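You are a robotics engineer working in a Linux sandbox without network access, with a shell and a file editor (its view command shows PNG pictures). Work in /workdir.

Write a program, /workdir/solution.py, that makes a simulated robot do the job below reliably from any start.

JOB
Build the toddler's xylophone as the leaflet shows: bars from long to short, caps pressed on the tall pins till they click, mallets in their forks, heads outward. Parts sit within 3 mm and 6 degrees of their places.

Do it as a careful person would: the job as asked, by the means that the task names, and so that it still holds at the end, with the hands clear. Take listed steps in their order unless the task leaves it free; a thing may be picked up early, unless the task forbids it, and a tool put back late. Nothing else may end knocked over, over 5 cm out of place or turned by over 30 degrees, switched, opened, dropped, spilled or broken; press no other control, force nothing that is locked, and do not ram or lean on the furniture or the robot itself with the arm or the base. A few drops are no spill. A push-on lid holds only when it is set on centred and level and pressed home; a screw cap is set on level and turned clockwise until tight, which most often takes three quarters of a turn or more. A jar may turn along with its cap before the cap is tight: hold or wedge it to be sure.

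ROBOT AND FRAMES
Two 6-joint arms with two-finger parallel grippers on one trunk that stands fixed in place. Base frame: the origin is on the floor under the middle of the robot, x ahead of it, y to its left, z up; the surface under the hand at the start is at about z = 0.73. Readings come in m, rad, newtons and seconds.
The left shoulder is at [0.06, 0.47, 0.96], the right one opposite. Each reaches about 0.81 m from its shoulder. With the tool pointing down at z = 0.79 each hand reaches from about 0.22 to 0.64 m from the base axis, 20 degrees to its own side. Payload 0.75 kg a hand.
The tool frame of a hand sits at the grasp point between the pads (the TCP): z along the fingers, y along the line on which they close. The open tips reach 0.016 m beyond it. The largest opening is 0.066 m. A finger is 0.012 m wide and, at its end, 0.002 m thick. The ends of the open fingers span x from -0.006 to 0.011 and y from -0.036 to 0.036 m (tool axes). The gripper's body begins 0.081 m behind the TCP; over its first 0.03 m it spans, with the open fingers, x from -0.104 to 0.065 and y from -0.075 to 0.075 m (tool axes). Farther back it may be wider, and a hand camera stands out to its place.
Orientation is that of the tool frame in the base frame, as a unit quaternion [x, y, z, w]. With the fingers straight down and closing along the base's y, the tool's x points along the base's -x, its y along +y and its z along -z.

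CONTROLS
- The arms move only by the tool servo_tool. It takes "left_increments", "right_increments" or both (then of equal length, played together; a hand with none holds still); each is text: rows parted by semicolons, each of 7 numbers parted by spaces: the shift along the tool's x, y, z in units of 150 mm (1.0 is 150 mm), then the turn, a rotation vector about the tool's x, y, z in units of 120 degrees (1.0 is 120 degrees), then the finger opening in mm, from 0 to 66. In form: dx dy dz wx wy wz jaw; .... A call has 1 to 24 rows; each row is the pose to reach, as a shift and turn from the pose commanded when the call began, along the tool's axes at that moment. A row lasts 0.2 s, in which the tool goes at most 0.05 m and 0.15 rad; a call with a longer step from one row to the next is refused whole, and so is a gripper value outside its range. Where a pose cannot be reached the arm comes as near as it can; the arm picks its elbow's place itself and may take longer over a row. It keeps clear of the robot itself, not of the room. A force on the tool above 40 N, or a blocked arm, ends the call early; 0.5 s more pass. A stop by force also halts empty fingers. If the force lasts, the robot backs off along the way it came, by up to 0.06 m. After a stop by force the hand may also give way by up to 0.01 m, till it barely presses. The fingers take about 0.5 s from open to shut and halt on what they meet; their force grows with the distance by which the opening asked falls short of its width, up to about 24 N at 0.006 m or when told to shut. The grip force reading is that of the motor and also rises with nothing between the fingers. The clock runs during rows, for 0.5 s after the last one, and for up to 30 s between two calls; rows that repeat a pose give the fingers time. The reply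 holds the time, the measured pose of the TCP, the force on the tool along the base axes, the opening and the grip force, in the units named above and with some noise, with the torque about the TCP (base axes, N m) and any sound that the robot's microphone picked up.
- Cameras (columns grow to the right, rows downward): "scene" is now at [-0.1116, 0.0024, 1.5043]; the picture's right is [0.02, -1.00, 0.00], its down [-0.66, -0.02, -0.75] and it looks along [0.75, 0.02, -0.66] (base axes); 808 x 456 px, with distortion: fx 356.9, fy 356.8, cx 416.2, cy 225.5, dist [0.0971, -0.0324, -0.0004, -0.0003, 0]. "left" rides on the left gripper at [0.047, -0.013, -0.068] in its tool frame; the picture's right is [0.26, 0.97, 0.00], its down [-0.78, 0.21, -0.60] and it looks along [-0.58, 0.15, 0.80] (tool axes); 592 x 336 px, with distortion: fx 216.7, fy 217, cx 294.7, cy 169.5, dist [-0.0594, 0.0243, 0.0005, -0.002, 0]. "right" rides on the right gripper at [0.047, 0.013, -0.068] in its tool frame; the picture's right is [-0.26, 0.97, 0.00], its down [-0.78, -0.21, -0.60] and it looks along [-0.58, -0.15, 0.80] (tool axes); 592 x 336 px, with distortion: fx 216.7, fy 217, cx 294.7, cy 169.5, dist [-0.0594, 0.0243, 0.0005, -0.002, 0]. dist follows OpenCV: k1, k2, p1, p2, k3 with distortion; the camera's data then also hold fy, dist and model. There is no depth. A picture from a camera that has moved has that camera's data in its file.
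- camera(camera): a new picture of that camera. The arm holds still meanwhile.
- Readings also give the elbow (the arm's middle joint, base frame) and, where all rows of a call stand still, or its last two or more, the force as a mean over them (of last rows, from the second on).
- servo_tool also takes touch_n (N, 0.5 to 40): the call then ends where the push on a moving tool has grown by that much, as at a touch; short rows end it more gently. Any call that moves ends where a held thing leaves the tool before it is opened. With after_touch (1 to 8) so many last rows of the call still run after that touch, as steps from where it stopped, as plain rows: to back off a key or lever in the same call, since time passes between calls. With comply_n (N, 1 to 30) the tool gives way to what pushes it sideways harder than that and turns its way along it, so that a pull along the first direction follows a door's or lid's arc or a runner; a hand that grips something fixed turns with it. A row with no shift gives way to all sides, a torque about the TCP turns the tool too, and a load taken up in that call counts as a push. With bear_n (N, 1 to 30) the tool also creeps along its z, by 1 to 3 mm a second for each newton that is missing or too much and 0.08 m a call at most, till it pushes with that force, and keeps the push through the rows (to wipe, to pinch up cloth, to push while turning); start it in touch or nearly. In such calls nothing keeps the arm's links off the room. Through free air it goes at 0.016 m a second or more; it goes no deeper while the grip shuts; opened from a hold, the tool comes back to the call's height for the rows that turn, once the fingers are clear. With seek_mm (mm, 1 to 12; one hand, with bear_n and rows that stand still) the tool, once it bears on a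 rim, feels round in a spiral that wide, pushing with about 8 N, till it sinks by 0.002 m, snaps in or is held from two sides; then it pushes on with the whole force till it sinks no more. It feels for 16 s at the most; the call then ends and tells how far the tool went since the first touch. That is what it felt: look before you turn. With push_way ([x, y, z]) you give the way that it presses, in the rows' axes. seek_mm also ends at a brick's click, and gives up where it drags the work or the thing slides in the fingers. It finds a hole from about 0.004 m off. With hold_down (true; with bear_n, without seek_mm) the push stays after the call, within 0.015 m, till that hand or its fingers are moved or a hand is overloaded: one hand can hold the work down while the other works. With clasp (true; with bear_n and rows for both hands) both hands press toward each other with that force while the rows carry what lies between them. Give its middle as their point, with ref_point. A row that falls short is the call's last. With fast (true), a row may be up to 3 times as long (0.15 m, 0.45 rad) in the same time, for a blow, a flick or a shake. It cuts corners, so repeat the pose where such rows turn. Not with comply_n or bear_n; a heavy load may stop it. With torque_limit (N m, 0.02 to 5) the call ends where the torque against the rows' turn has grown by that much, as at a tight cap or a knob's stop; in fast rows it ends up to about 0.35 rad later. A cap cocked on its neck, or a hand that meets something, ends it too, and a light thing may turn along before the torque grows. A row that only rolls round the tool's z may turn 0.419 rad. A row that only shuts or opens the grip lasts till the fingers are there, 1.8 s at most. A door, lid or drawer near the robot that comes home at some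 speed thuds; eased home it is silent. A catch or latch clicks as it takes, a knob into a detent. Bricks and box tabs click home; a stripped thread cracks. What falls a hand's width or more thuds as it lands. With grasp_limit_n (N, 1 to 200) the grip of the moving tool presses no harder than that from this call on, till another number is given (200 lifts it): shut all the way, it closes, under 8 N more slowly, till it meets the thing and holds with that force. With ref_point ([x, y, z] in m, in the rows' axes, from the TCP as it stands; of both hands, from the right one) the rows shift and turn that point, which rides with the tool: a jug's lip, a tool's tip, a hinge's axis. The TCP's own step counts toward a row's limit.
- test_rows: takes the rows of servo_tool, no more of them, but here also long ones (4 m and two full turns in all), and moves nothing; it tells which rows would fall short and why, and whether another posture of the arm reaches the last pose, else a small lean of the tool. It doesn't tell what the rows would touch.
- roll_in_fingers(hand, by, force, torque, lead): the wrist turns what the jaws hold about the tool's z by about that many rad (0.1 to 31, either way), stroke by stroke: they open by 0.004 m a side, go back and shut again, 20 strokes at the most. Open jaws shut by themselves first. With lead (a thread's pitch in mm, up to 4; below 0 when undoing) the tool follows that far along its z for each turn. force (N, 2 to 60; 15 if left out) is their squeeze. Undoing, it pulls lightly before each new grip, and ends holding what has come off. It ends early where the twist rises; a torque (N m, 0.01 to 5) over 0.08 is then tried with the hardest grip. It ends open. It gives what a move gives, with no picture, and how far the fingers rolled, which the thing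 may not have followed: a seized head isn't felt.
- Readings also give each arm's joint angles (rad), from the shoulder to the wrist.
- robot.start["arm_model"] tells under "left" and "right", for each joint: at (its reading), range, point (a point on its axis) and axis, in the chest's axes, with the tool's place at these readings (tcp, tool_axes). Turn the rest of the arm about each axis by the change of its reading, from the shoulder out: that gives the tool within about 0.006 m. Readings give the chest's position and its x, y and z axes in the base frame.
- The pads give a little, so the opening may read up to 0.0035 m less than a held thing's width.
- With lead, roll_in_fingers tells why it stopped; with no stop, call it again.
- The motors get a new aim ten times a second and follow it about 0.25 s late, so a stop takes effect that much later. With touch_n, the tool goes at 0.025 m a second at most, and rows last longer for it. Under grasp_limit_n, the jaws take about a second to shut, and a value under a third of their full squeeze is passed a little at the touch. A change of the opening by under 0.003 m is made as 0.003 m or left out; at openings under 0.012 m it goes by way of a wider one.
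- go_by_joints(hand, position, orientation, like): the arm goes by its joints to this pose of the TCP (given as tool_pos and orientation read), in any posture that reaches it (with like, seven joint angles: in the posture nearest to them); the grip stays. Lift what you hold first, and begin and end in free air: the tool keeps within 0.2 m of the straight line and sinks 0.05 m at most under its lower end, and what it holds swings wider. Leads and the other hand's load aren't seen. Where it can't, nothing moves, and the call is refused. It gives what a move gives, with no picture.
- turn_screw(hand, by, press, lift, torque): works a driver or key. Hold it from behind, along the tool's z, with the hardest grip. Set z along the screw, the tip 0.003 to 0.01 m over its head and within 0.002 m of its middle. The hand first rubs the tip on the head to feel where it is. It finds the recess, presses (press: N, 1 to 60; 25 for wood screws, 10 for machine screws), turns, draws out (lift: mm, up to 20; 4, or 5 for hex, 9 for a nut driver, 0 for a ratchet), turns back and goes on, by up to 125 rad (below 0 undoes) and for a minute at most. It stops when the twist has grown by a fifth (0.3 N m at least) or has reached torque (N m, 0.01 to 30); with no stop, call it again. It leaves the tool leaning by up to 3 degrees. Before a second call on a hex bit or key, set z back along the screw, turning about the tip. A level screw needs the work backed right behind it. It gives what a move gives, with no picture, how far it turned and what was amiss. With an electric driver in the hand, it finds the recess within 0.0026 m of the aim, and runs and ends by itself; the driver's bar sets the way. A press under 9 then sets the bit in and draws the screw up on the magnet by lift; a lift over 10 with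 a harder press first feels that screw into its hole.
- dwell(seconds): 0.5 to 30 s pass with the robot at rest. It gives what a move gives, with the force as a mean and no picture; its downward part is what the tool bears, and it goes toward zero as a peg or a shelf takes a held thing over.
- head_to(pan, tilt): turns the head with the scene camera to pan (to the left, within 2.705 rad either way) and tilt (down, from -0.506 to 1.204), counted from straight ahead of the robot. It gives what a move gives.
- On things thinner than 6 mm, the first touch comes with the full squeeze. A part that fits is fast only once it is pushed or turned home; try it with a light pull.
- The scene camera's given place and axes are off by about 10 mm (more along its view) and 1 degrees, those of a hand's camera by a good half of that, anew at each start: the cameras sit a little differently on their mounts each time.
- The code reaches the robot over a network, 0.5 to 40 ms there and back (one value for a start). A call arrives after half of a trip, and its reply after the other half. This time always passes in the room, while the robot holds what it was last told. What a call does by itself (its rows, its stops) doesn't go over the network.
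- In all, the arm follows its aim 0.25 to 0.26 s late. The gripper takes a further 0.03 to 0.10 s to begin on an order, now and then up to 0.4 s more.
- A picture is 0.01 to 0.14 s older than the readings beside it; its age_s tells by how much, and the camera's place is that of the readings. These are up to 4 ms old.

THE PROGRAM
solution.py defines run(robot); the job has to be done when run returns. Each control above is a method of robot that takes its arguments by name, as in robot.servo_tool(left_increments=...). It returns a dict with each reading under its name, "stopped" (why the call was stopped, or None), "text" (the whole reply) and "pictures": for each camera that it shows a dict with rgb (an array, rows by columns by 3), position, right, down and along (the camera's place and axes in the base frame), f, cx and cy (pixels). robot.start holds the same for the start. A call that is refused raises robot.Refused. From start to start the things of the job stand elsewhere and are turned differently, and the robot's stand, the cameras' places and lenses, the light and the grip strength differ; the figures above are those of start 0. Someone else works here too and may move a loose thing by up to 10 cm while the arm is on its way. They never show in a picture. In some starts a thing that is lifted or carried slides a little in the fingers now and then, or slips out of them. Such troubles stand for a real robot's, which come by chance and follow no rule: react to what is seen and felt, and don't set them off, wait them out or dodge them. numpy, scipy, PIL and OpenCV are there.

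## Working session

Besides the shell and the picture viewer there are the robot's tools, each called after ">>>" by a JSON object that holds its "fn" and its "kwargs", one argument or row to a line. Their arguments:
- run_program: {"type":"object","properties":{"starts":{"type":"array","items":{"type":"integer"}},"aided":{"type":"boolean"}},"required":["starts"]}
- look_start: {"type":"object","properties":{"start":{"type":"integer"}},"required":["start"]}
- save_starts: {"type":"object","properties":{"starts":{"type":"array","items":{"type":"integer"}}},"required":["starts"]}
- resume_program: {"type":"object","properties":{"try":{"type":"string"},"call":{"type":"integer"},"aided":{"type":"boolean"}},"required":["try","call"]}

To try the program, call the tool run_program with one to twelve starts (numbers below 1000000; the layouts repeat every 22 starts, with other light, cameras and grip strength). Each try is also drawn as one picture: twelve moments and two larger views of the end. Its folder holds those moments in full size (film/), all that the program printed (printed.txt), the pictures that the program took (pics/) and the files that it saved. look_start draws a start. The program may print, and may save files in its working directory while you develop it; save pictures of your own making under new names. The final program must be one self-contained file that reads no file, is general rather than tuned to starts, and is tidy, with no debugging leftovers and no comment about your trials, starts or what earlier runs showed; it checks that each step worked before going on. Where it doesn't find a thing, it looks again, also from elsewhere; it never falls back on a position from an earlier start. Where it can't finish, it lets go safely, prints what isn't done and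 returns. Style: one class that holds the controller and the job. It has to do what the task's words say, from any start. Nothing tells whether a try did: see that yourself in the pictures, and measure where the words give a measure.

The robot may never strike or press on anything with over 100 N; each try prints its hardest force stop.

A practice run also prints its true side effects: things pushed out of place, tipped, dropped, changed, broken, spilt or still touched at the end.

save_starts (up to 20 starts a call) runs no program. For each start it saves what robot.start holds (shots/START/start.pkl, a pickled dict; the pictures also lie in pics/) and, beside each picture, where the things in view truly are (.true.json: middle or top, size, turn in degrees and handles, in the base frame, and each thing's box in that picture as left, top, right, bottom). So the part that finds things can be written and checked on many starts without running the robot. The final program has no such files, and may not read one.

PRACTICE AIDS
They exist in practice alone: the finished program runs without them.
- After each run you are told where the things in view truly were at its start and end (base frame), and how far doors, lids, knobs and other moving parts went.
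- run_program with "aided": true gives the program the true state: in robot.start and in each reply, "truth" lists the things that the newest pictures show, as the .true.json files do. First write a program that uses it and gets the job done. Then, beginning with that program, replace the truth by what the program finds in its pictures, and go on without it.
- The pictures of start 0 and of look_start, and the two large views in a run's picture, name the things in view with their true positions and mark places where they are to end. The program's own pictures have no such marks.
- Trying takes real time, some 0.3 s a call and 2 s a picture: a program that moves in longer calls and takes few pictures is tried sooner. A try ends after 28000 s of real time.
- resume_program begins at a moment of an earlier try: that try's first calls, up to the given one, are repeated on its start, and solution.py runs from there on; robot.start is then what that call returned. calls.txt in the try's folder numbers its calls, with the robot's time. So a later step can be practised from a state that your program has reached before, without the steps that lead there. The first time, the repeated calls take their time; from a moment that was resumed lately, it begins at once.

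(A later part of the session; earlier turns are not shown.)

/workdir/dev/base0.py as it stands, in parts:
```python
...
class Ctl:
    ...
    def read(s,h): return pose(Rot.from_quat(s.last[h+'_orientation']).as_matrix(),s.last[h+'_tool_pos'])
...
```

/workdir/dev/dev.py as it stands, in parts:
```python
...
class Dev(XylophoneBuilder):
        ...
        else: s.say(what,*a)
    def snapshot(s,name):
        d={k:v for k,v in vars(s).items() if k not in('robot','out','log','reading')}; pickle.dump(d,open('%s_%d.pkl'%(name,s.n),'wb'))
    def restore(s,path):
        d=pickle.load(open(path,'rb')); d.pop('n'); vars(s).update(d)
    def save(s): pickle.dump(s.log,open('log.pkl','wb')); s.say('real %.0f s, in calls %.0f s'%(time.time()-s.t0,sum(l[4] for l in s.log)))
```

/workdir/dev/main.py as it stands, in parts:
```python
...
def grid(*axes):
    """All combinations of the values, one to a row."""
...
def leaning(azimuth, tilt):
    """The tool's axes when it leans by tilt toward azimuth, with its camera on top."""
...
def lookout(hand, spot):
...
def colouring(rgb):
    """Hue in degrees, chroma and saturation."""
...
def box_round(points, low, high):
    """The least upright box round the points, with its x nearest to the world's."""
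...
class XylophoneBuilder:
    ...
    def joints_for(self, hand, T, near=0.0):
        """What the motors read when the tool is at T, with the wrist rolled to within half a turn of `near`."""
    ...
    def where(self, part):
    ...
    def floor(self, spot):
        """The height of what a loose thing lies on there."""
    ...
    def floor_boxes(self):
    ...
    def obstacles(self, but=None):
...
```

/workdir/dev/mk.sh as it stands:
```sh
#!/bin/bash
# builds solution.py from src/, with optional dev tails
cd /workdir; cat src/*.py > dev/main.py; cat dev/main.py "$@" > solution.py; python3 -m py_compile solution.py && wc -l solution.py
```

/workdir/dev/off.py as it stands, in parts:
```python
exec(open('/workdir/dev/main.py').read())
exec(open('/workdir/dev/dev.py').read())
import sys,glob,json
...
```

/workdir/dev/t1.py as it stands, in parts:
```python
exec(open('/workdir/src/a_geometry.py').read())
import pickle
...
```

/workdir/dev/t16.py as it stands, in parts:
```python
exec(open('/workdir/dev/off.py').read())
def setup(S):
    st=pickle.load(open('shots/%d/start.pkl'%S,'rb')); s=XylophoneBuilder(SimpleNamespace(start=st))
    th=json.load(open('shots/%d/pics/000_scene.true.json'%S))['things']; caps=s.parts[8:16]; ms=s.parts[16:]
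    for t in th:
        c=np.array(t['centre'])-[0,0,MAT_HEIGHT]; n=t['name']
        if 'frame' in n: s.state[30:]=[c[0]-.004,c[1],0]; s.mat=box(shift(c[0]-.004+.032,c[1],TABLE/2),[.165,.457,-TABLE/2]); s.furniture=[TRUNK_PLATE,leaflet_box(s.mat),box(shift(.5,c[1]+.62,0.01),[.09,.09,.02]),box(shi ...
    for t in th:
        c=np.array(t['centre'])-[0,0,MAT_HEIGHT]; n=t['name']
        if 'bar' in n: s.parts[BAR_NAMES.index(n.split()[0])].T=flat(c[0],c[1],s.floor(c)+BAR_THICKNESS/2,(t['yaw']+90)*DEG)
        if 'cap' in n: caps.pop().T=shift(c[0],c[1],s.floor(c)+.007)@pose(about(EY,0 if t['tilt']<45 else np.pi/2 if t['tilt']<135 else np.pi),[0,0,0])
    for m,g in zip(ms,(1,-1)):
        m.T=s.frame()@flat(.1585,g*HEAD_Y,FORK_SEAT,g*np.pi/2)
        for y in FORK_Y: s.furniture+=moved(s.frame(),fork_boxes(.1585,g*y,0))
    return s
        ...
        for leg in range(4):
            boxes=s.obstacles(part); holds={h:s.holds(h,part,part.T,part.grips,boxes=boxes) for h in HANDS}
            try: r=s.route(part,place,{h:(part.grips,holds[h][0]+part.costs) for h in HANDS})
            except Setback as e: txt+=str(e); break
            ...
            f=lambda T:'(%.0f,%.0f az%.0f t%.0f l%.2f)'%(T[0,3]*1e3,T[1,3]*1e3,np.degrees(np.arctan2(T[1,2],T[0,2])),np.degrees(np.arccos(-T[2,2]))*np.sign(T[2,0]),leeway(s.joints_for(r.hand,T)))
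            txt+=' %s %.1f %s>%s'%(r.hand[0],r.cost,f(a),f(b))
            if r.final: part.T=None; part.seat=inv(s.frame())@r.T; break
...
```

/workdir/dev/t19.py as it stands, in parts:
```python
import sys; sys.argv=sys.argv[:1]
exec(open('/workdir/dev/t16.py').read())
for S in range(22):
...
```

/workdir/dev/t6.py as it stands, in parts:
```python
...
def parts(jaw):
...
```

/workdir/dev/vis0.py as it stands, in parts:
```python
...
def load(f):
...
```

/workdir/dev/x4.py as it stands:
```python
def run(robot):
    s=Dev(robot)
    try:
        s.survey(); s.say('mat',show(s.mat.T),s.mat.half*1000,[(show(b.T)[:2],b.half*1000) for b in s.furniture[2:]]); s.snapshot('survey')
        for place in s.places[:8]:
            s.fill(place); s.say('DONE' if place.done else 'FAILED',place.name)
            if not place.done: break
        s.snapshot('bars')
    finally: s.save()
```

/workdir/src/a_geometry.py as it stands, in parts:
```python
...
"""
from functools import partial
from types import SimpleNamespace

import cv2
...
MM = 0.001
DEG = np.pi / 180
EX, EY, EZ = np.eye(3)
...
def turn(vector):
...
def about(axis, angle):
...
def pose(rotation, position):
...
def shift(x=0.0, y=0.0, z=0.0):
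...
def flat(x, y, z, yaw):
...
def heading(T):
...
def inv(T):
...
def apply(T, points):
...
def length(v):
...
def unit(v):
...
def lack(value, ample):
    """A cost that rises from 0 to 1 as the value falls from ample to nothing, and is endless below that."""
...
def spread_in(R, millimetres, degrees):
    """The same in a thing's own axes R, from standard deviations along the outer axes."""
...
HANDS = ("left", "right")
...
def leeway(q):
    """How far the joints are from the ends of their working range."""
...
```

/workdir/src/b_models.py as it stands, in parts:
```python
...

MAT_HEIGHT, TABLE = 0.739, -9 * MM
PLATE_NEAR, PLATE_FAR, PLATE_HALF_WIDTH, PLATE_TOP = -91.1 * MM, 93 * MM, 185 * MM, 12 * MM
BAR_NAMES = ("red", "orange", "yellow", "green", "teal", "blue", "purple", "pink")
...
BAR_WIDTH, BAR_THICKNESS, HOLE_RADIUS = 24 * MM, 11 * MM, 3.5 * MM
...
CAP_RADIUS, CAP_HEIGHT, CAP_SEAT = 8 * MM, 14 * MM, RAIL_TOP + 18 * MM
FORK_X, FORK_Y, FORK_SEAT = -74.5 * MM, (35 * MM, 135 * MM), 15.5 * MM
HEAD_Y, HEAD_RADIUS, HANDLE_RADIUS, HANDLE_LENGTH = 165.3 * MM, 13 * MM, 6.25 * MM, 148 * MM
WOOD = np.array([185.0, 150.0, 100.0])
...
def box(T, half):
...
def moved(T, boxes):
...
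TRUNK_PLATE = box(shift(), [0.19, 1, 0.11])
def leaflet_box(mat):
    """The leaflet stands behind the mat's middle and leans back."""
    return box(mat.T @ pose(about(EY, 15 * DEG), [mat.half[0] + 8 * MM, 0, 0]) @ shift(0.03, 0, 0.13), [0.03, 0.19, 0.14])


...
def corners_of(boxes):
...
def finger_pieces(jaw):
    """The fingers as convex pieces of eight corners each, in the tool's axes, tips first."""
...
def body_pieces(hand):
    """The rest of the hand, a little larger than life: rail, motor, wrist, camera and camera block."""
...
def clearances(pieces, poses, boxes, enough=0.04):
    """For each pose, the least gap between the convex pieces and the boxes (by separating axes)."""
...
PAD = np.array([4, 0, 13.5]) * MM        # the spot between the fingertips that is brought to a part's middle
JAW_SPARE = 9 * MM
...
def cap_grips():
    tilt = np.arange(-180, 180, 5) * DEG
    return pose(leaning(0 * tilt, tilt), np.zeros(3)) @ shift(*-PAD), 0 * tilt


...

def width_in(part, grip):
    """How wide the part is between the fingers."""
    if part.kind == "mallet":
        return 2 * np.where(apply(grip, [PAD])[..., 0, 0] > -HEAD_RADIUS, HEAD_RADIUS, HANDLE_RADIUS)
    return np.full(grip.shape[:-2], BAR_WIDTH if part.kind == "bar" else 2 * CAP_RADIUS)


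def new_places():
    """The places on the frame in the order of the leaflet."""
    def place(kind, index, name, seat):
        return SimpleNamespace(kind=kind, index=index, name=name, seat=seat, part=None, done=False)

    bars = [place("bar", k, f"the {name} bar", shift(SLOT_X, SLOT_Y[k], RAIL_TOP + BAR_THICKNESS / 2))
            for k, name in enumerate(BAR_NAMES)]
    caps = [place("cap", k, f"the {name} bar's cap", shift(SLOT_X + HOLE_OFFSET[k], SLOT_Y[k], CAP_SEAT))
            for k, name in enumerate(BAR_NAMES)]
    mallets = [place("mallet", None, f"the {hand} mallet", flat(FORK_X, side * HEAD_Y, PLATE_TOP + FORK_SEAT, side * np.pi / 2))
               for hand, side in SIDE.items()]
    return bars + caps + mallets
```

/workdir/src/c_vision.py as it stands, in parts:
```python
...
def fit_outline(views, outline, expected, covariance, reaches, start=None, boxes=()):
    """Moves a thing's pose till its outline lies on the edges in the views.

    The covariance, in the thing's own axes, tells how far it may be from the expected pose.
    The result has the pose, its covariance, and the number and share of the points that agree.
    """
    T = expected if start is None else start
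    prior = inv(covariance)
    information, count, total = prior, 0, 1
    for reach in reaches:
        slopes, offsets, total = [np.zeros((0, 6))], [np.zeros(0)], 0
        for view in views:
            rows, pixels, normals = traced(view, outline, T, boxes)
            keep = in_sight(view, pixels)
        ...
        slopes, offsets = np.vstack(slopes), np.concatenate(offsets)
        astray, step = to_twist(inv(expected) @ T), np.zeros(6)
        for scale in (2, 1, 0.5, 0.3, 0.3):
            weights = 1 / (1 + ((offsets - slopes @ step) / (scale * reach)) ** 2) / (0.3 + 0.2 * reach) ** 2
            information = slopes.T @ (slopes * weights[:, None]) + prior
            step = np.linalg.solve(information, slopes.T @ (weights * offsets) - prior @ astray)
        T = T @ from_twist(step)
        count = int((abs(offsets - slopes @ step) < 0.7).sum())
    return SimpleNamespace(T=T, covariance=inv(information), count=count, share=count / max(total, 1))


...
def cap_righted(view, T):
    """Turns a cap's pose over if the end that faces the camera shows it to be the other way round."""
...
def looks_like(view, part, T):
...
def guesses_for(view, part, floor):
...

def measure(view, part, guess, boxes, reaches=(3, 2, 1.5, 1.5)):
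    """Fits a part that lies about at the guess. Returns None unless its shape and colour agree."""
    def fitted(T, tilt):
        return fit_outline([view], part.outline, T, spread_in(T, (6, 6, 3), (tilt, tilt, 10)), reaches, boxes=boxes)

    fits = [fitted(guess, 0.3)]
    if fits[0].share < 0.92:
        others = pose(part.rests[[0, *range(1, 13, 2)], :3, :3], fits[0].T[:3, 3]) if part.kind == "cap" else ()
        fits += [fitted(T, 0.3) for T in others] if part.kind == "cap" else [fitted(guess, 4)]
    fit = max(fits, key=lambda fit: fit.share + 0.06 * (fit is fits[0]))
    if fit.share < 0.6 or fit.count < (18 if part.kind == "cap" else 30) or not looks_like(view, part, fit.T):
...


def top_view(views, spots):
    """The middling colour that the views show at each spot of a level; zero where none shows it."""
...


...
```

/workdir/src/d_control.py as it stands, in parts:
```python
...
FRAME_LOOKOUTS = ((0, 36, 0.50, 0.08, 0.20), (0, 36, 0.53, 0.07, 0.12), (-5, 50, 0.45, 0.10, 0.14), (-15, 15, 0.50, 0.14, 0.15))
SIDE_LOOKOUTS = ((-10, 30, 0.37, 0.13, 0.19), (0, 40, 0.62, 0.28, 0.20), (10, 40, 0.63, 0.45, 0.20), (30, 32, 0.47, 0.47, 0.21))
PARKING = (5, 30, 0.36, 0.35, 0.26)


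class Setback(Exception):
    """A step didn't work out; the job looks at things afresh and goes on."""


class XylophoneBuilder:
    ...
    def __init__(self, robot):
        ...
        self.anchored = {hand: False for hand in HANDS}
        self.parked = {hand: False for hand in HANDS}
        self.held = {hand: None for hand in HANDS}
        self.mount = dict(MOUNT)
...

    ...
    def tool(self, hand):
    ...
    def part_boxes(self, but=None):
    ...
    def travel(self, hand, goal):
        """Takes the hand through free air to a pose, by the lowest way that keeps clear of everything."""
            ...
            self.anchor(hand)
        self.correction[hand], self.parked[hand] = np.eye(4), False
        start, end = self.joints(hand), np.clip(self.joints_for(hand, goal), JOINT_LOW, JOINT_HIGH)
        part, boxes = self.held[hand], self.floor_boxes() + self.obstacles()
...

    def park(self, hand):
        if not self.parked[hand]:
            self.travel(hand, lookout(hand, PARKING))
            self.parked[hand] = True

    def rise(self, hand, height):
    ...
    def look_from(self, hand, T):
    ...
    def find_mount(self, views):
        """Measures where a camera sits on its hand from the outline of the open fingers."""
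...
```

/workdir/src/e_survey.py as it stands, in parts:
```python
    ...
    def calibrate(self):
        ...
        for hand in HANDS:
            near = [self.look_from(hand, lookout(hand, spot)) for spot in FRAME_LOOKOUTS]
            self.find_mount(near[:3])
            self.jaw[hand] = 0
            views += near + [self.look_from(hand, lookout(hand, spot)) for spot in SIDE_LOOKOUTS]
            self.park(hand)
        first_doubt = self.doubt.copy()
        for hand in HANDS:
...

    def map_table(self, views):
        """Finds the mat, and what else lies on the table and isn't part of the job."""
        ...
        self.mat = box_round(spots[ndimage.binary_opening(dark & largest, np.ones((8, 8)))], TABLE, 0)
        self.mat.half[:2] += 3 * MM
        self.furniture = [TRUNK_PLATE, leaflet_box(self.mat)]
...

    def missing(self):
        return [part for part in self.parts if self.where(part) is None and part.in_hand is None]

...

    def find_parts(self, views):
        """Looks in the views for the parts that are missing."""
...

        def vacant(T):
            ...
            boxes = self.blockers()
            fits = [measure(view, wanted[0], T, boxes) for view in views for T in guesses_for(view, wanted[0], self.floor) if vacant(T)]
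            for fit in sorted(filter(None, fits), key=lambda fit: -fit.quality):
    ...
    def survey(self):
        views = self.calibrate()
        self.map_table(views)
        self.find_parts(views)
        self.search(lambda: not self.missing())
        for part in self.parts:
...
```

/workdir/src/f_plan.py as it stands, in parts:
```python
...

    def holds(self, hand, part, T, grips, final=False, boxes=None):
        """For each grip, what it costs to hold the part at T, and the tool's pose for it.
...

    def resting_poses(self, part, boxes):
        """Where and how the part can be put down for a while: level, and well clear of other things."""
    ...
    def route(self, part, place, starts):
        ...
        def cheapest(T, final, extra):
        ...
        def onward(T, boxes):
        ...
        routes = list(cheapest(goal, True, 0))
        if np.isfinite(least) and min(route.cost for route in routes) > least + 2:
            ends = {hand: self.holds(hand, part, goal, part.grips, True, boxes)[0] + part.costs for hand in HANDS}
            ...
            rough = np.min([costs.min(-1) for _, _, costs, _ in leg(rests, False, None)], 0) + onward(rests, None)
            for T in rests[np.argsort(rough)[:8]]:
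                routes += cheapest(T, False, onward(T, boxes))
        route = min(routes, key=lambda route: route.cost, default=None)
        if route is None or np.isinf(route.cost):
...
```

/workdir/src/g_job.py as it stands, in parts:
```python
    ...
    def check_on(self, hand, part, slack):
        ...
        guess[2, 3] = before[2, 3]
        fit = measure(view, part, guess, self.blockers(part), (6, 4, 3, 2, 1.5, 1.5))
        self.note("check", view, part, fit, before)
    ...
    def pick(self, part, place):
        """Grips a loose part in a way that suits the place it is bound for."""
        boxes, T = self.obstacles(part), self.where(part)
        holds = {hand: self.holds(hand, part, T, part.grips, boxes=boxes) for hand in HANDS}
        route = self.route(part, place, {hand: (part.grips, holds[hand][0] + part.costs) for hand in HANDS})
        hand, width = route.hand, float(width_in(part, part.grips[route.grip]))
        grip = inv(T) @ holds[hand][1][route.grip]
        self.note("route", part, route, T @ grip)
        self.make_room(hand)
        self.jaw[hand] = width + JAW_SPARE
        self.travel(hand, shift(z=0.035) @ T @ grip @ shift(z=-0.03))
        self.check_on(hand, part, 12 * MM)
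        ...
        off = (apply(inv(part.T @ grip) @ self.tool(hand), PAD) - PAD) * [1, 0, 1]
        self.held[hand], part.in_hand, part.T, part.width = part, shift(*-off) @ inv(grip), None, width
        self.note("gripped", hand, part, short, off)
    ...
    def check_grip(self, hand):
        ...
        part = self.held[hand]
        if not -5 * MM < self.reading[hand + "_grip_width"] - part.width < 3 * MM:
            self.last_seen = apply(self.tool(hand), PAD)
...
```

```bash
cd /workdir && python3 - <<'E'
p='src/b_models.py'; s=open(p).read()
s=s.replace("[mat.half[0] + 8 * MM, 0, 0]","[mat.half[0] + 5 * MM, 0, 0]")
a=s.index("def width_in("); b=s.index("def new_places(")
s=s[:a]+'''def width_in(part, grip):
    """How wide the fingers have to be to pass the part."""
    if part.kind == "mallet":
        return 2 * np.where(apply(grip, [PAD])[..., 0, 0] > -HEAD_RADIUS, HEAD_RADIUS, HANDLE_RADIUS)
    if part.kind == "cap":
        return np.full(grip.shape[:-2], 2 * CAP_RADIUS)
    skew = np.round(np.arcsin(abs(grip[..., 0, 1])) / (6 * DEG)) * 6 * DEG
    return BAR_WIDTH / np.cos(skew) + 26 * MM * np.tan(skew)


def askew(tools, skew):
    """The tool's poses with the fingertips levelled and turned about the vertical."""
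    across = tools[..., :3, 1]
    middle = apply(tools, [PAD])[..., 0, :] - 11 * MM * tools[..., :3, 2] * [1, 1, 0]
    swing = about(EZ, skew) @ turn(np.cross(across, unit(across * [1, 1, 0])))
    return pose(swing, middle) @ pose(np.eye(3), -middle) @ tools


'''+s[b:]
open(p,'w').write(s)

p='src/c_vision.py'; s=open(p).read()
a=s.index("def measure("); b=s.index("def top_view(")
s=s[:a]+s[b:]
s=s.replace('''    The result has the pose, its covariance, and the number and share of the points that agree.
''','''    The result has the pose, its covariance, the number and share of the points that agree,
    and the strain: the squared distance from the expected pose in standard deviations.
''')
s=s.replace("count=count, share=count / max(total, 1))","count=count, share=count / max(total, 1),\n                           strain=(astray + step) @ prior @ (astray + step))")
open(p,'w').write(s)

p='src/e_survey.py'; s=open(p).read()
s=s.replace("self.mat.half[:2] += 3 * MM","self.mat.half[:2] += MAT_BORDER")
s=s.replace('''    def find_parts(self, views):''','''    def ways_to_lie(self, part, T, eye):
        """The poses in which a loose part may rest that is seen about at T from the eye."""
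        spot = T[:3, 3]
        inside = self.mat.half[:2] - abs(apply(inv(self.mat.T), spot)[:2])
        side = inside.argmin()
        outward = self.mat.T[:3, side] * np.sign(apply(inv(self.mat.T), spot)[side])
        level = flat(0, 0, 0, heading(T)) @ part.rests[0]
        lying = list(part.rests[[0, *range(1, 13, 2)]]) if part.kind == "cap" else [level]
        if part.kind == "mallet":
            lying.append(flat(0, 0, FORK_SEAT, heading(T)))
        ways = [shift(z=floor) @ way for way in lying for floor in {self.floor(spot + k * 12 * MM * outward) for k in (-1, 1)}]
        extent = abs(outward @ level[:3, :3]) @ part.boxes[0].half
        if part.kind == "bar" and -extent < inside[side] < 8 * MM:
            over = max(-inside[side], 0)
            tipping = about(np.cross(EZ, outward), np.arcsin(-TABLE / (over + extent)))
            ways.append(pose(tipping, np.zeros(3)) @ shift(*over * outward) @ level)
        return [pose(way[:3, :3], eye + (spot - eye) * (way[2, 3] - eye[2]) / (spot[2] - eye[2])) for way in ways]

    def measure(self, view, part, guess, boxes, reaches=(3, 2, 1.5, 1.5)):
        """Fits a loose part that is seen about at the guess. Returns None unless its shape and colour agree."""
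        def fitted(T):
            tilt = 0.3 if part.kind == "cap" or abs(T[2, 2]) > 0.9998 else 2.5
            fit = fit_outline([view], part.outline, T, spread_in(T, (8, 8, 2.5), (tilt, tilt, 10)), reaches, boxes=boxes)
            fit.merit = fit.share - 0.008 * fit.strain
            return fit

        first = fitted(guess)
        if first.share < 0.35:
            return None
        ways = self.ways_to_lie(part, first.T, view.T[:3, 3]) if first.merit < 0.96 or part.kind == "bar" else []
        fit = max([first] + [fitted(T) for T in ways], key=lambda fit: fit.merit + 0.02 * (fit is first))
        if fit.merit < 0.55 or fit.count < (18 if part.kind == "cap" else 30) or not looks_like(view, part, fit.T):
            return None
        if part.kind == "cap":
            fit.T = cap_righted(view, fit.T)
        fit.quality = fit.merit ** 3 * fit.count / (0.3 + length(fit.T[:3, 3] - view.T[:3, 3]))
        return fit

    def find_parts(self, views):''')
s=s.replace("fits = [measure(view, wanted[0], T, boxes) for view in views for T in guesses_for(view, wanted[0], self.floor) if vacant(T)]",
"fits = [self.measure(view, wanted[0], T, boxes)\n                    for view in views for T in guesses_for(view, wanted[0], self.floor) if vacant(T)]")
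open(p,'w').write(s)

p='src/b_models.py'; s=open(p).read()
s=s.replace("MAT_HEIGHT, TABLE = 0.739, -9 * MM","MAT_HEIGHT, TABLE, MAT_BORDER = 0.739, -9 * MM, 7 * MM")
open(p,'w').write(s)

p='src/f_plan.py'; s=open(p).read()
a=s.index("    def holds("); b=s.index("    def resting_poses(")
s=s[:a]+'''    def hold_costs(self, hand, part, T, tools, boxes):
        """What these poses of the tool cost for holding the part at T.

        The cost grows as joints come near their ends and, if boxes are given, as the hand comes near them.
        """
        tilt = np.arcsin(length(tools[:, :2, 2]))
        costs = 2 * lack(leeway(self.joints_for(hand, tools)), 0.25) + 0.5 * (tools[:, 2, 0] < 0) + (tilt / DEG - 30) ** 2 / 2000
        if boxes:
            widths, boxes = width_in(part, inv(T) @ tools), boxes + moved(shift(z=-1.5 * MM), self.floor_boxes())
            for width in np.unique(widths):
                chosen = np.isfinite(costs) & (widths == width)
                costs[chosen] += 2 * lack(clearances(finger_pieces(width + JAW_SPARE), tools[chosen], boxes, 4 * MM) - MM, 3 * MM)
            chosen = np.isfinite(costs)
            costs[chosen] += 2 * lack(clearances(body_pieces(hand), tools[chosen], boxes, 15 * MM), 15 * MM)
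        return costs

    def holds(self, hand, part, T, grips, final=False, boxes=None):
        """For each grip, the least cost of holding the part at T, and the tool's pose for it."""
        tools = (T[..., None, :, :] @ part.symmetries)[..., None, :, :] @ grips
        usable = (tools[..., 2, 2] < -0.5) & (abs(tools[..., 2, 1]) < {"bar": 0.45, "cap": 0.15, "mallet": 1}[part.kind])
        if final and part.kind != "mallet":
            usable &= tools[..., 2, 0] > 0.25
        costs = np.full(usable.shape, np.inf)
        if usable.any():
            costs[usable] = self.hold_costs(hand, part, T, tools[usable], boxes)
        best = costs.argmin(-2)[..., None, :]
        return np.take_along_axis(costs, best, -2)[..., 0, :], np.take_along_axis(tools, best[..., None, None], -4)[..., 0, :, :, :]

    def takes(self, hand, part):
        """For each grip, the least cost of taking the part where it lies, and the tool's pose for it.

        A bar that lies across at the end of the arm's reach is taken askew: the closing fingers turn it.
        """
        T, boxes = self.where(part), self.obstacles(part)
        costs, tools = self.holds(hand, part, T, part.grips, boxes=boxes)
        if part.kind == "bar" and (costs + part.costs).min() > 2:
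            for symmetry, skew in product(part.symmetries, np.arange(-42, 43, 6) * DEG):
                turned = askew(T @ symmetry @ part.grips, skew)
                more = self.hold_costs(hand, part, T, turned, boxes) + 1.5 + (skew / (15 * DEG)) ** 2
                chosen = np.isfinite(more)
                ends = shift(z=3 * MM) @ turned[chosen] @ inv(part.grips[chosen])
                more[chosen] += 3 * (clearances(corners_of(part.boxes), ends, boxes + [self.mat], MM) < 0)
                tools, costs = np.where((more < costs)[:, None, None], turned, tools), np.minimum(more, costs)
        return costs + part.costs, tools

'''+s[b:]
open(p,'w').write(s)
p='src/a_geometry.py'; s=open(p).read()
s=s.replace("from functools import partial\n","from functools import partial\nfrom itertools import product\n"); open(p,'w').write(s)

p='src/g_job.py'; s=open(p).read()
s=s.replace("fit = measure(view, part, guess,","fit = self.measure(view, part, guess,")
s=s.replace('''        boxes, T = self.obstacles(part), self.where(part)
        holds = {hand: self.holds(hand, part, T, part.grips, boxes=boxes) for hand in HANDS}
        route = self.route(part, place, {hand: (part.grips, holds[hand][0] + part.costs) for hand in HANDS})
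        hand, width = route.hand, float(width_in(part, part.grips[route.grip]))
        grip = inv(T) @ holds[hand][1][route.grip]
''','''        T, takes = self.where(part), {hand: self.takes(hand, part) for hand in HANDS}
        route = self.route(part, place, {hand: (part.grips, takes[hand][0]) for hand in HANDS})
        hand, squared = route.hand, part.grips[route.grip]
        grip = inv(T) @ takes[hand][1][route.grip]
''')
s=s.replace("self.jaw[hand] = width + JAW_SPARE\n","self.jaw[hand] = min(width_in(part, grip) + JAW_SPARE, 66 * MM)\n")
s=s.replace("part.T, part.width = part, shift(*-off) @ inv(grip), None, width","part.T = part, shift(*-off) @ inv(squared), None\n        part.width, part.widest = width_in(part, squared), width_in(part, grip)")
s=s.replace("if not -5 * MM < self.reading[hand + \"_grip_width\"] - part.width < 3 * MM:","if not part.width - 5 * MM < self.reading[hand + \"_grip_width\"] < part.widest + 3 * MM:")
open(p,'w').write(s)

p='dev/t16.py'; s=open(p).read()
s=s.replace("[.165,.457,","[.170,.46,").replace("shift(c[0]-.004+.032,","shift(c[0]-.004+.033,")
s=s.replace("        if 'cap' in n:","""        if 'bar' in n:
            p=s.parts[BAR_NAMES.index(n.split()[0])]; W=s.ways_to_lie(p,p.T,p.T[:3,3]+[0,0,10]); p.T=min(W,key=lambda T:abs(np.degrees(np.arccos(T[2,2]))-t['tilt'])/3+abs(T[2,3]-c[2])*1000)
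            if VERB and t['tilt']: print('tilt',t['tilt'],np.degrees(np.arccos(p.T[2,2])),c[2]*1000,p.T[2,3]*1000)
        if 'cap' in n:""").replace("s.floor(c)+.007)","c[2])").replace("def setup","VERB=0\ndef setup")
s=s.replace("boxes=s.obstacles(part); holds={h:s.holds(h,part,part.T,part.grips,boxes=boxes) for h in HANDS}","holds={h:s.takes(h,part) for h in HANDS}").replace("holds[h][0]+part.costs","holds[h][0]")
s=s.replace("txt+=' %s %.1f %s>%s'%(r.hand[0],r.cost,f(a),f(b))","txt+=' %s %.1f %s%s>%s'%(r.hand[0],r.cost,f(a),'sk%.0f u%.0f'%(np.degrees(np.arcsin((inv(part.T)@a)[0,1])),1000*apply(part.grips[r.grip],PAD)[0]) if part.kind=='bar' else '',f(b))")
open(p,'w').write(s)
E
dev/mk.sh dev/dev.py dev/x4.py; (python3 dev/t16.py 0 1 2 3 4 5 6 7 8 9 10 > /tmp/p1.txt &  python3 dev/t16.py 11 12 13 14 15 16 17 18 19 20 21 > /tmp/p2.txt; wait); cat /tmp/p1.txt /tmp/p2.txt | grep -v mallet | grep -E "START|no hand| [lr] ([3-9]|[1-9][0-9])\.[0-9] \(" | cut -c1-190
```

```text
1591 solution.py
START 0
START 1
   red ba 1.2s  r 5.7 (718,-359 az48 t36 l0.04)sk-13 u-15>(287,94 az105 t40 l0.26) l 0.0 (281,115 az105 t30 l0.30)sk-0 u5>(545,119 az0 t30 l0.36)
START 2
   cap 0.0s no hand can take the cap there
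   cap 0.0s no hand can take the cap there
   cap 0.0s no hand can take the cap there
   cap 0.0s no hand can take the cap there
START 3
   purple 0.2s  r 7.2 (700,-341 az60 t35 l0.02)sk30 u5>(544,-95 az0 t35 l0.32)
START 4
   yellow 0.3s  l 6.8 (709,288 az-55 t40 l0.01)sk24 u-5>(534,31 az0 t40 l0.18)
   teal b 1.0s  r 4.5 (580,-517 az177 t15 l0.12)sk0 u-25>(518,-57 az0 t15 l0.16)
START 5
   blue b 2.0s  l 5.7 (695,358 az-61 t35 l0.04)sk18 u5>(280,114 az90 t35 l0.26) r 0.2 (280,115 az90 t30 l0.24)sk0 u5>(545,-101 az0 t30 l0.32)
START 6
START 7
   green  1.3s  r 3.7 (631,-327 az-76 t10 l0.05)sk0 u5>(281,-1 az135 t10 l0.37) r 1.0 (291,-11 az135 t35 l0.34)sk0 u-5>(534,-13 az0 t35 l0.09)
   teal b 0.3s  r 6.3 (719,-358 az51 t36 l0.00)sk-19 u-15>(524,-57 az0 t40 l0.28)
START 8
START 9
START 10
   purple 1.1s no hand can take the purple bar there
   cap 0.0s  l 4.8 (722,253 az0 t40 l0.02)>(583,119 az0 t40 l0.32)
START 11
START 12
   blue b 1.4s  l 5.7 (705,334 az-55 t35 l0.04)sk-18 u-5>(284,-105 az-105 t35 l0.23) r 0.0 (281,-115 az-105 t30 l0.30)sk-0 u5>(545,-101 az0 t30 l0.32)
   cap 0.6s  l 3.9 (350,42 az-105 t35 l0.39)>(414,334 az45 t-55 l0.30) l 1.9 (425,345 az-135 t-45 l0.38)>(584,42 az-60 t45 l0.21)
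START 13
   purple 0.8s no hand can take the purple bar there
START 14
   purple 0.8s  r 4.6 (670,-464 az-71 t30 l0.02)sk18 u5>(545,-145 az0 t30 l0.39)
   pink b 0.1s no hand can take the pink bar there
START 15
   blue b 1.2s  l 5.4 (713,352 az-5 t-23 l0.06)sk0 u15>(298,0 az180 t-30 l0.06) r 0.8 (284,-0 az180 t25 l0.15)sk0 u5>(546,-51 az0 t25 l0.13)
   cap 0.5s  r 3.7 (598,-482 az60 t40 l0.32)>(425,-265 az135 t-50 l0.30) r 1.7 (414,-254 az-45 t-55 l0.42)>(571,-139 az0 t35 l0.38)
START 16
   blue b 2.3s  l 5.1 (676,412 az-71 t30 l0.03)sk12 u5>(280,-115 az-90 t30 l0.24) r 0.3 (280,-114 az-90 t35 l0.26)sk0 u5>(544,-51 az0 t35 l0.20)
START 17
START 18
   green  1.0s no hand can take the green bar there
   teal b 0.2s  r 9.2 (713,-348 az53 t35 l0.01)sk36 u5>(544,-57 az0 t35 l0.22)
START 19
   cap 1.4s  r 6.1 (728,-286 az-0 t-35 l0.02)>(282,-4 az120 t-35 l0.42) r 0.7 (283,-10 az105 t30 l0.27)>(579,-60 az60 t30 l0.19)
START 20
START 21
   orange 0.1s  l 10.4 (721,330 az-52 t42 l0.00)sk31 u-15>(523,75 az0 t45 l0.32)/workdir/dev/t16.py:13: RuntimeWarning: invalid value encountered in arccos
  p=s.parts[BAR_NAMES.index(n.split()[0])]; W=s.ways_to_lie(p,p.T,p.T[:3,3]+[0,0,10]); p.T=min(W,key=lambda T:abs(np.degrees(np.arccos(T[2,2]))-t['tilt'])/3+abs(T[2,3]-c[2])*1000)
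/workdir/dev/t16.py:13: RuntimeWarning: invalid value encountered in arccos
  p=s.parts[BAR_NAMES.index(n.split()[0])]; W=s.ways_to_lie(p,p.T,p.T[:3,3]+[0,0,10]); p.T=min(W,key=lambda T:abs(np.degrees(np.arccos(T[2,2]))-t['tilt'])/3+abs(T[2,3]-c[2])*1000)
```

```bash
cd /workdir && python3 - <<'E'
p='src/f_plan.py'; s=open(p).read()
s=s.replace('''            for T in rests[np.argsort(rough)[:8]]:
                routes += cheapest(T, False, onward(T, boxes))
''','''            for k in np.argsort(rough)[:40]:
                if rough[k] > min(route.cost for route in routes) - 0.7:
                    break
                routes += cheapest(rests[k], False, onward(rests[k], boxes))
''')
s=s.replace('''        if np.isfinite(least) and min(route.cost for route in routes) > least + 2:''','''        if routes and min(route.cost for route in routes) > least + 2:''')
open(p,'w').write(s)
p='src/b_models.py'; s=open(p).read()
s=s.replace('''    tilt = np.arange(-180, 180, 5) * DEG
    return pose(leaning(0 * tilt, tilt), np.zeros(3)) @ shift(*-PAD), 0 * tilt
''','''    higher, tilt = grid((0, 3 * MM), np.arange(-180, 180, 5) * DEG).T
    return pose(leaning(0 * tilt, tilt), np.outer(higher * np.sign(np.cos(tilt)), EZ)) @ shift(*-PAD), 1.0 * (higher > 0)
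''')
open(p,'w').write(s)
p='dev/t16.py'; s=open(p).read()
s=s.replace("s.state[30:]=[c[0]-.004,c[1],0]; s.mat=box(shift(c[0]-.004+.033,","s.state[30:]=[.517,c[1],0]; s.mat=box(shift(.55,").replace("np.arccos(T[2,2])","np.arccos(min(1,T[2,2]))")
open(p,'w').write(s)
E
dev/mk.sh dev/dev.py dev/x4.py; (python3 dev/t16.py 2 10 13  > /tmp/p1.txt &  python3 dev/t16.py 18 19 12 > /tmp/p2.txt; wait); cat /tmp/p1.txt /tmp/p2.txt | grep -v mallet | grep -E "START|no hand| [lr] ([3-9]|[1-9][0-9])\.[0-9] \(" | cut -c1-190
```

```text
1593 solution.py
START 2
START 10
START 13
   purple 0.8s no hand can take the purple bar there
START 18
   green  1.0s no hand can take the green bar there
   teal b 0.2s  r 9.2 (713,-348 az53 t35 l0.01)sk36 u5>(544,-57 az0 t35 l0.22)
START 19
START 12
   blue b 1.3s  l 5.9 (705,334 az-55 t40 l0.06)sk-18 u-5>(280,137 az-90 t40 l0.26) r 0.2 (280,115 az90 t30 l0.24)sk0 u5>(545,-101 az0 t30 l0.32)
   cap 1.1s  l 3.7 (350,42 az-105 t35 l0.39)>(414,254 az45 t-55 l0.42) l 1.8 (427,267 az-135 t-45 l0.35)>(584,42 az-60 t45 l0.22)
```

>>> {"fn": "run_program", "kwargs": {
  "starts": [0]
}}

```text
start 0: the program crashed; ended at 86 s after 55 calls; force stops 0; side effects: none; picture: runs/012_start0/film.png
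truly, at the start (base frame, m): xylophone frame middle [0.521, -0.035, 0.766], turned -90.0 degrees; red tone bar middle [0.595, -0.326, 0.744], turned -88.0 degrees; orange tone bar middle [0.595, 0.2, 0.744], turned -93.0 degrees; yellow tone bar middle [0.575, 0.417, 0.744], turned 69.0 degrees; green tone bar middle [0.595, -0.382, 0.744], turned -91.0 degrees; teal tone bar middle [0.595, -0.27, 0.744], turned -88.0 degrees; blue tone bar middle [0.485, 0.322, 0.744], turned -69.0 degrees; purple tone bar middle [0.611, -0.467, 0.744], turned 119.0 degrees; pink tone bar middle [0.697, 0.343, 0.744], turned -98.0 degrees; xylophone mallet middle [0.676, 0.062, 0.755], turned 90.0 degrees; xylophone mallet middle [0.675, -0.133, 0.755], turned -90.0 degrees; pin cap middle [0.683, 0.271, 0.746], turned 70.0 degrees; pin cap middle [0.391, -0.404, 0.746], turned -65.0 degrees; pin cap middle [0.395, 0.183, 0.746], turned 4.0 degrees; pin cap middle [0.37, -0.296, 0.737], turned -21.0 degrees; pin cap middle [0.396, 0.224, 0.746], turned -126.0 degrees
truly, at the end (base frame, m): xylophone frame middle [0.521, -0.035, 0.766], turned -90.0 degrees; red tone bar middle [0.595, -0.326, 0.744], turned -88.0 degrees; orange tone bar middle [0.595, 0.2, 0.744], turned -93.0 degrees; yellow tone bar middle [0.575, 0.417, 0.744], turned 69.0 degrees; green tone bar middle [0.595, -0.382, 0.744], turned -91.0 degrees; teal tone bar middle [0.595, -0.27, 0.744], turned -88.0 degrees; blue tone bar middle [0.485, 0.322, 0.744], turned -69.0 degrees; purple tone bar middle [0.611, -0.467, 0.744], turned 119.0 degrees; pink tone bar middle [0.697, 0.343, 0.744], turned -98.0 degrees; xylophone mallet middle [0.676, 0.062, 0.755], turned 90.0 degrees; xylophone mallet middle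 [0.675, -0.133, 0.755], turned -90.0 degrees; pin cap middle [0.683, 0.271, 0.746], turned 70.0 degrees; pin cap middle [0.391, -0.404, 0.746], turned -65.0 degrees; pin cap middle [0.395, 0.183, 0.746], turned 4.0 degrees; pin cap middle [0.37, -0.296, 0.737], turned -21.0 degrees; pin cap middle [0.396, 0.224, 0.746], turned -126.0 degrees
Traceback (most recent call last):
  File "solution.py", line 1588, in run
    s.survey(); s.say('mat',show(s.mat.T),s.mat.half*1000,[(show(b.T)[:2],b.half*1000) for b in s.furniture[2:]]); s.snapshot('survey')
                                                                                                                   ~~~~~~~~~~^^^^^^^^^^
  File "solution.py", line 1581, in snapshot
    d={k:v for k,v in vars(s).items() if k not in('robot','out','log','reading')}; pickle.dump(d,open('%s_%d.pkl'%(name,s.n),'wb'))
                                                                                   ~~~~~~~~~~~^^^^^^^^^^^^^^^^^^^^^^^^^^^^^^^^^^^^^
_pickle.PicklingError: Can't pickle <function bar_outline at 0x7ff6b1693c40>: import of module '<run_path>' failed
```

```bash
cd /workdir && cut -c1-220 runs/012_start0/o.txt | grep -v "  frame" ; python3 - <<'E'
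p='/workdir/dev/dev.py'; s=open(p).read()
a=s.index("    def snapshot("); b=s.index("    def save(")
s=s[:a]+'''    def snapshot(s,name):
        d={k:v for k,v in vars(s).items() if k not in('robot','out','log','reading','t0')}; o=[p.outline for p in s.parts]
        for p in s.parts: p.outline=None
        pickle.dump(d,open('%s_%d.pkl'%(name,s.n),'wb'))
        for p,f in zip(s.parts,o): p.outline=f
    def restore(s,path):
        d=pickle.load(open(path,'rb')); fresh=s.parts; vars(s).update(d)
        for p,f in zip(s.parts,fresh):
            for k,v in vars(f).items():
                if k in('outline','grips','costs','symmetries','rests','marks','boxes') or not hasattr(p,k): setattr(p,k,v)
        for p,f in zip(s.places,new_places()):
            for k,v in vars(f).items():
                if k=='seat' or not hasattr(p,k): setattr(p,k,v)
'''+s[b:]
open(p,'w').write(s)
E
dev/mk.sh dev/dev.py dev/x4.py
```

```text
37 44 found red bar [ 592.8 -325.4    4.    -0.1    0.     2.1] 1.00 170
37 44 found orange bar [592.5 201.6   4.6   0.1  -0.1 177.7] 1.00 150
37 44 found yellow bar [570.7 418.1   5.    0.2  -0.1 158.9] 1.00 135
37 44 found green bar [ 595.4 -381.5    5.     0.3    0.   179.2] 0.96 120
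37 44 found teal bar [ 595.8 -267.5    3.5    0.     0.     2.3] 1.00 122
37 44 found blue bar [481.5 322.5   1.6  -0.1   0.1  21.1] 1.00 72
37 44 found purple bar [ 610.3 -466.     0.9    0.     0.    29. ] 1.00 128
37 44 found pink bar [692.9 344.   -0.3  -0.   -0.2 172. ] 1.00 138
37 44 found cap [392.8 181.8   5.1   0.   -0.1  -0. ] 1.00 50
37 44 found cap [679.1 272.6   3.1  -0.   -0.   -0. ] 1.00 50
37 44 found cap [393.7 222.6   4.2   0.1  -0.   -0. ] 0.96 48
37 44 found cap [370.9  83.   -2.6  -0.    0.    0. ] 0.82 41
37 44 found cap [ 367.4 -296.9   -6.9   -0.1   -0.     0. ] 0.74 37
37 44 found cap [ 433.6 -405.8    8.1   -3.1   90.     3.1] 0.68 34
37 44 found cap [ 389.2 -406.8    1.7   -0.     0.     0. ] 0.70 35
37 44 found mallet [ 675.8 -197.2   14.4    0.     0.   -89.9] 0.96 154
37 44 found mallet [672.3 130.5  12.    0.2  -0.2  90.3] 0.95 155
55 86 found cap [ 474.4 -431.     2.2   -0.1   -0.     0. ] 0.80 40
55 86 mat [548.  -34.   -4.5   0.    0.    0. ] [171.  457.    4.5] [(array([ 272., -678.]), array([64. , 34. , 19.5])), (array([ 272., -678.]), array([44. , 14. , 59.5])), (array([ 424., -768.]), array([24. , 24. , 19.5
55 86 real 93 s, in calls 76 s
1602 solution.py
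```

```bash
cd /workdir && tail -2 runs/012_start0/o.txt; ls runs/012_start0/pics | grep png | tr '\n' ' '; python3 dev/sheet.py 3 0.85 $(ls runs/012_start0/pics/*.png | grep -v 000_ | sed -n '5,8p;13,20p')
```

```text
55 86 mat [548.  -34.   -4.5   0.    0.    0. ] [171.  457.    4.5] [(array([ 272., -678.]), array([64. , 34. , 19.5])), (array([ 272., -678.]), array([44. , 14. , 59.5])), (array([ 424., -768.]), array([24. , 24. , 19.5])), (array([ 424., -768.]), array([10. , 10. , 59.5])), (array([510., 548.]), array([ 82. , 124. ,  19.5])), (array([510., 548.]), array([ 62. , 104. ,  59.5])), (array([673.1,   0.2]), array([12.5,  5. , 11. ])), (array([672.5, 100.2]), array([12.5,  5. , 11. ])), (array([675.6, -66.9]), array([12.5,  5. , 11. ])), (array([ 675.8, -166.9]), array([12.5,  5. , 11. ]))]
55 86 real 93 s, in calls 76 s
000_left.png 000_right.png 000_scene.png 006_left.png 009_left.png 011_left.png 013_left.png 016_left.png 018_left.png 020_left.png 023_left.png 026_right.png 029_right.png 031_right.png 033_right.png 036_right.png 038_right.png 040_right.png 043_right.png 047_left.png 049_left.png 051_left.png 054_left.png 058_left.png 061_left.png 064_right.png 067_right.png 
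```

View /workdir/v/a.png

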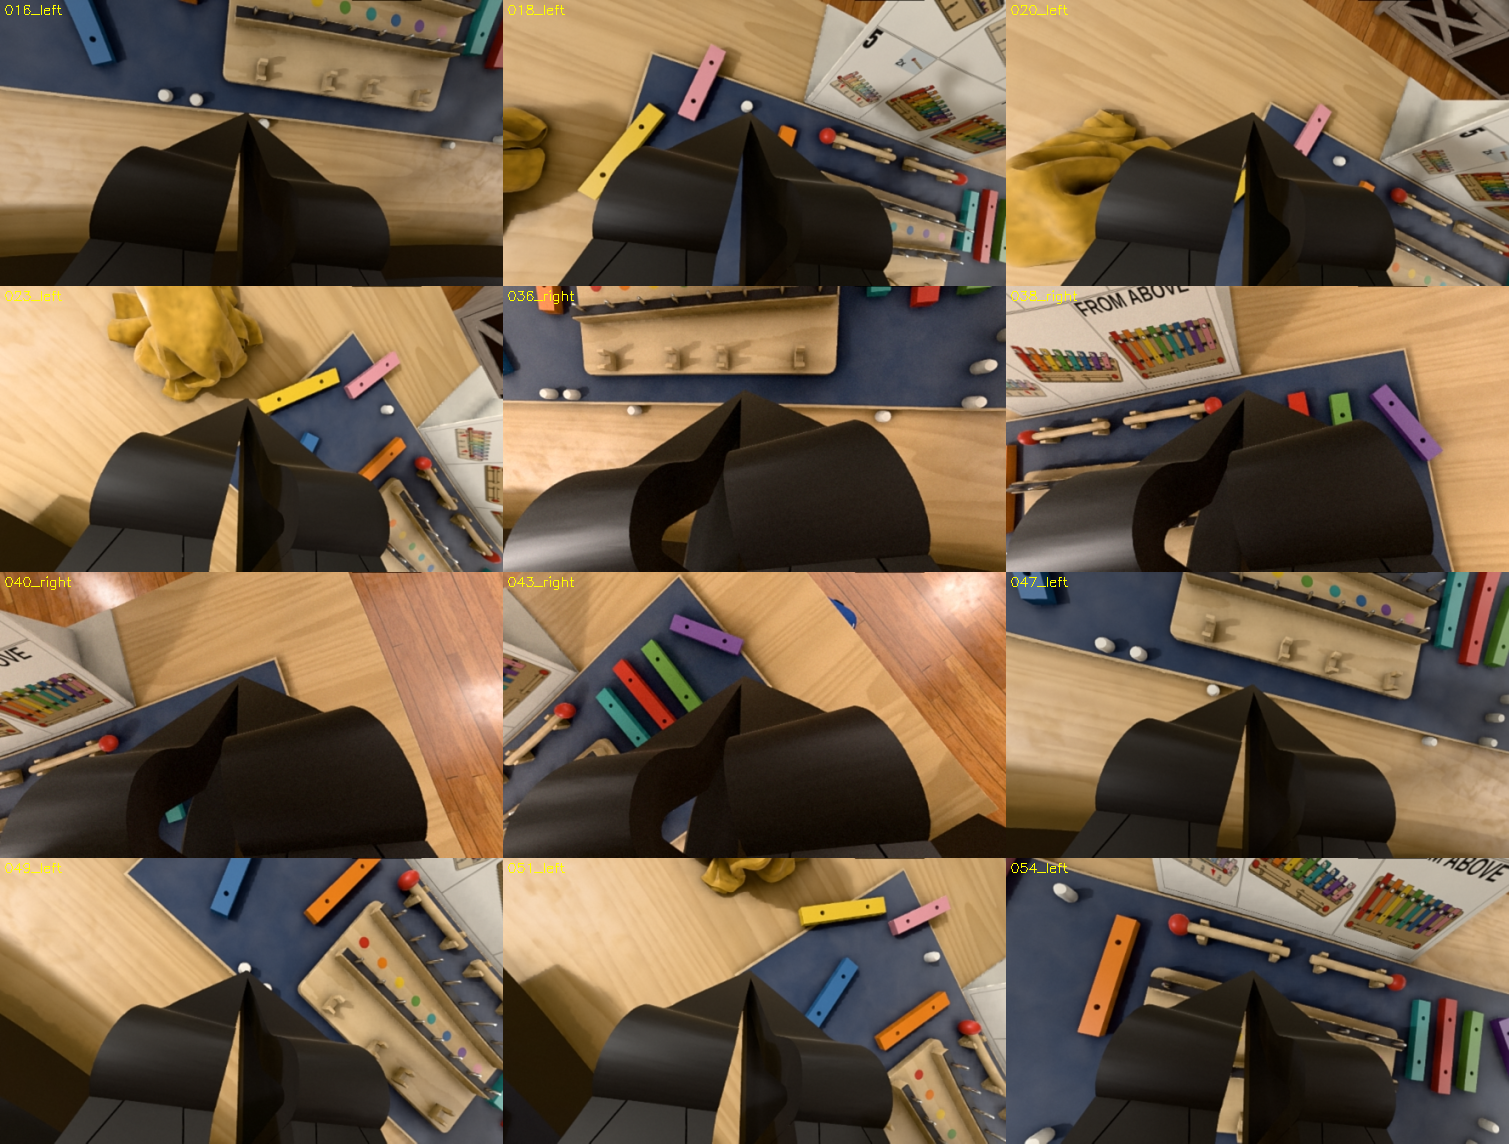

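```bash
cd /workdir && python3 - <<'E'
p='src/d_control.py'; s=open(p).read()
a=s.index("SIDE_LOOKOUTS ="); b=s.index("class Setback")
s=s[:a]+'''PARKING = (5, 30, 0.36, 0.35, 0.26)
SIDE_LOOKOUTS = ((0, 36, 0.57, 0.30, 0.21), (-15, 45, 0.64, 0.38, 0.19), (30, 36, 0.52, 0.48, 0.22), PARKING)


'''+s[b:]
s=s.replace("self.correction[hand], self.parked[hand] = np.eye(4), False\n","self.correction[hand] = np.eye(4)\n")
s=s.replace("        self.parked = {hand: False for hand in HANDS}\n","")
s=s.replace('''        if not self.parked[hand]:
            self.travel(hand, lookout(hand, PARKING))
            self.parked[hand] = True
''','''        if length(self.tool(hand)[:3, 3] - lookout(hand, PARKING)[:3, 3]) > 0.05:
            self.travel(hand, lookout(hand, PARKING))
''')
open(p,'w').write(s)
p='src/e_survey.py'; s=open(p).read()
s=s.replace('''            near = [self.look_from(hand, lookout(hand, spot)) for spot in FRAME_LOOKOUTS]
            self.find_mount(near[:3])
            self.jaw[hand] = 0
            views += near + [self.look_from(hand, lookout(hand, spot)) for spot in SIDE_LOOKOUTS]
            self.park(hand)
''','''            own = [self.look_from(hand, lookout(hand, spot)) for spot in FRAME_LOOKOUTS + SIDE_LOOKOUTS]
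            self.find_mount(own[:3])
            views += own
''')
a=s.index("    def map_table("); b=s.index("    def missing(")
s=s[:a]+'''    def map_mat(self, spots, colours):
        dark = colours.any(-1) & (colours[..., 2] > 0.75 * colours[..., 0]) & (colours[..., 0] < 0.6 * WOOD[0])
        labels, _ = ndimage.label(ndimage.binary_closing(dark, iterations=8))
        largest = labels == np.argmax(np.bincount(labels.ravel())[1:]) + 1
        self.mat = box_round(spots[ndimage.binary_opening(dark & largest, np.ones((8, 8)))], TABLE, 0)
        self.mat.half[:2] += MAT_BORDER
        self.furniture = [TRUNK_PLATE, leaflet_box(self.mat)]

    def map_clutter(self, spots, colours):
        """Puts boxes round what else lies on the table beside the mat and before it."""
        on_mat, saturation = apply(inv(self.mat.T), spots), colouring(colours)[2]
        bare = colours.any(-1) & ((abs(on_mat[..., 1]) > self.mat.half[1]) | (on_mat[..., 0] < -self.mat.half[0]))
        for b in self.part_boxes():
            bare &= (abs(apply(inv(b.T), spots)) > b.half + 0.012)[..., :2].any(-1)
        odd = bare & (abs(saturation - np.median(saturation[bare])) > 0.17)
        labels, count = ndimage.label(ndimage.binary_opening(ndimage.binary_closing(odd, iterations=2), np.ones((10, 10))))
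        for label in range(1, count + 1):
            low = box_round(spots[labels == label], TABLE, 0.03)
            self.furniture += [low, box(low.T, np.maximum(low.half + [-0.02, -0.02, 0.04], 0.01))]

'''+s[b:]
s=s.replace('''        self.map_table(views)
        self.find_parts(views)
''','''        xs, ys = np.arange(0.26, 0.86, 4 * MM), np.arange(-0.76, 0.76, 4 * MM)
        spots = grid(xs, ys, [0]).reshape(len(xs), len(ys), 3)
        colours = top_view(views, spots)
        self.map_mat(spots, colours)
        self.find_parts(views)
        self.map_clutter(spots, colours)
''')
s=s.replace("            self.jaw[hand] = 0\n            view = self.look_from","            self.jaw[hand] = 66 * MM\n            view = self.look_from")
open(p,'w').write(s)
E
dev/mk.sh dev/dev.py dev/x4.py
```

```text
1600 solution.py
```

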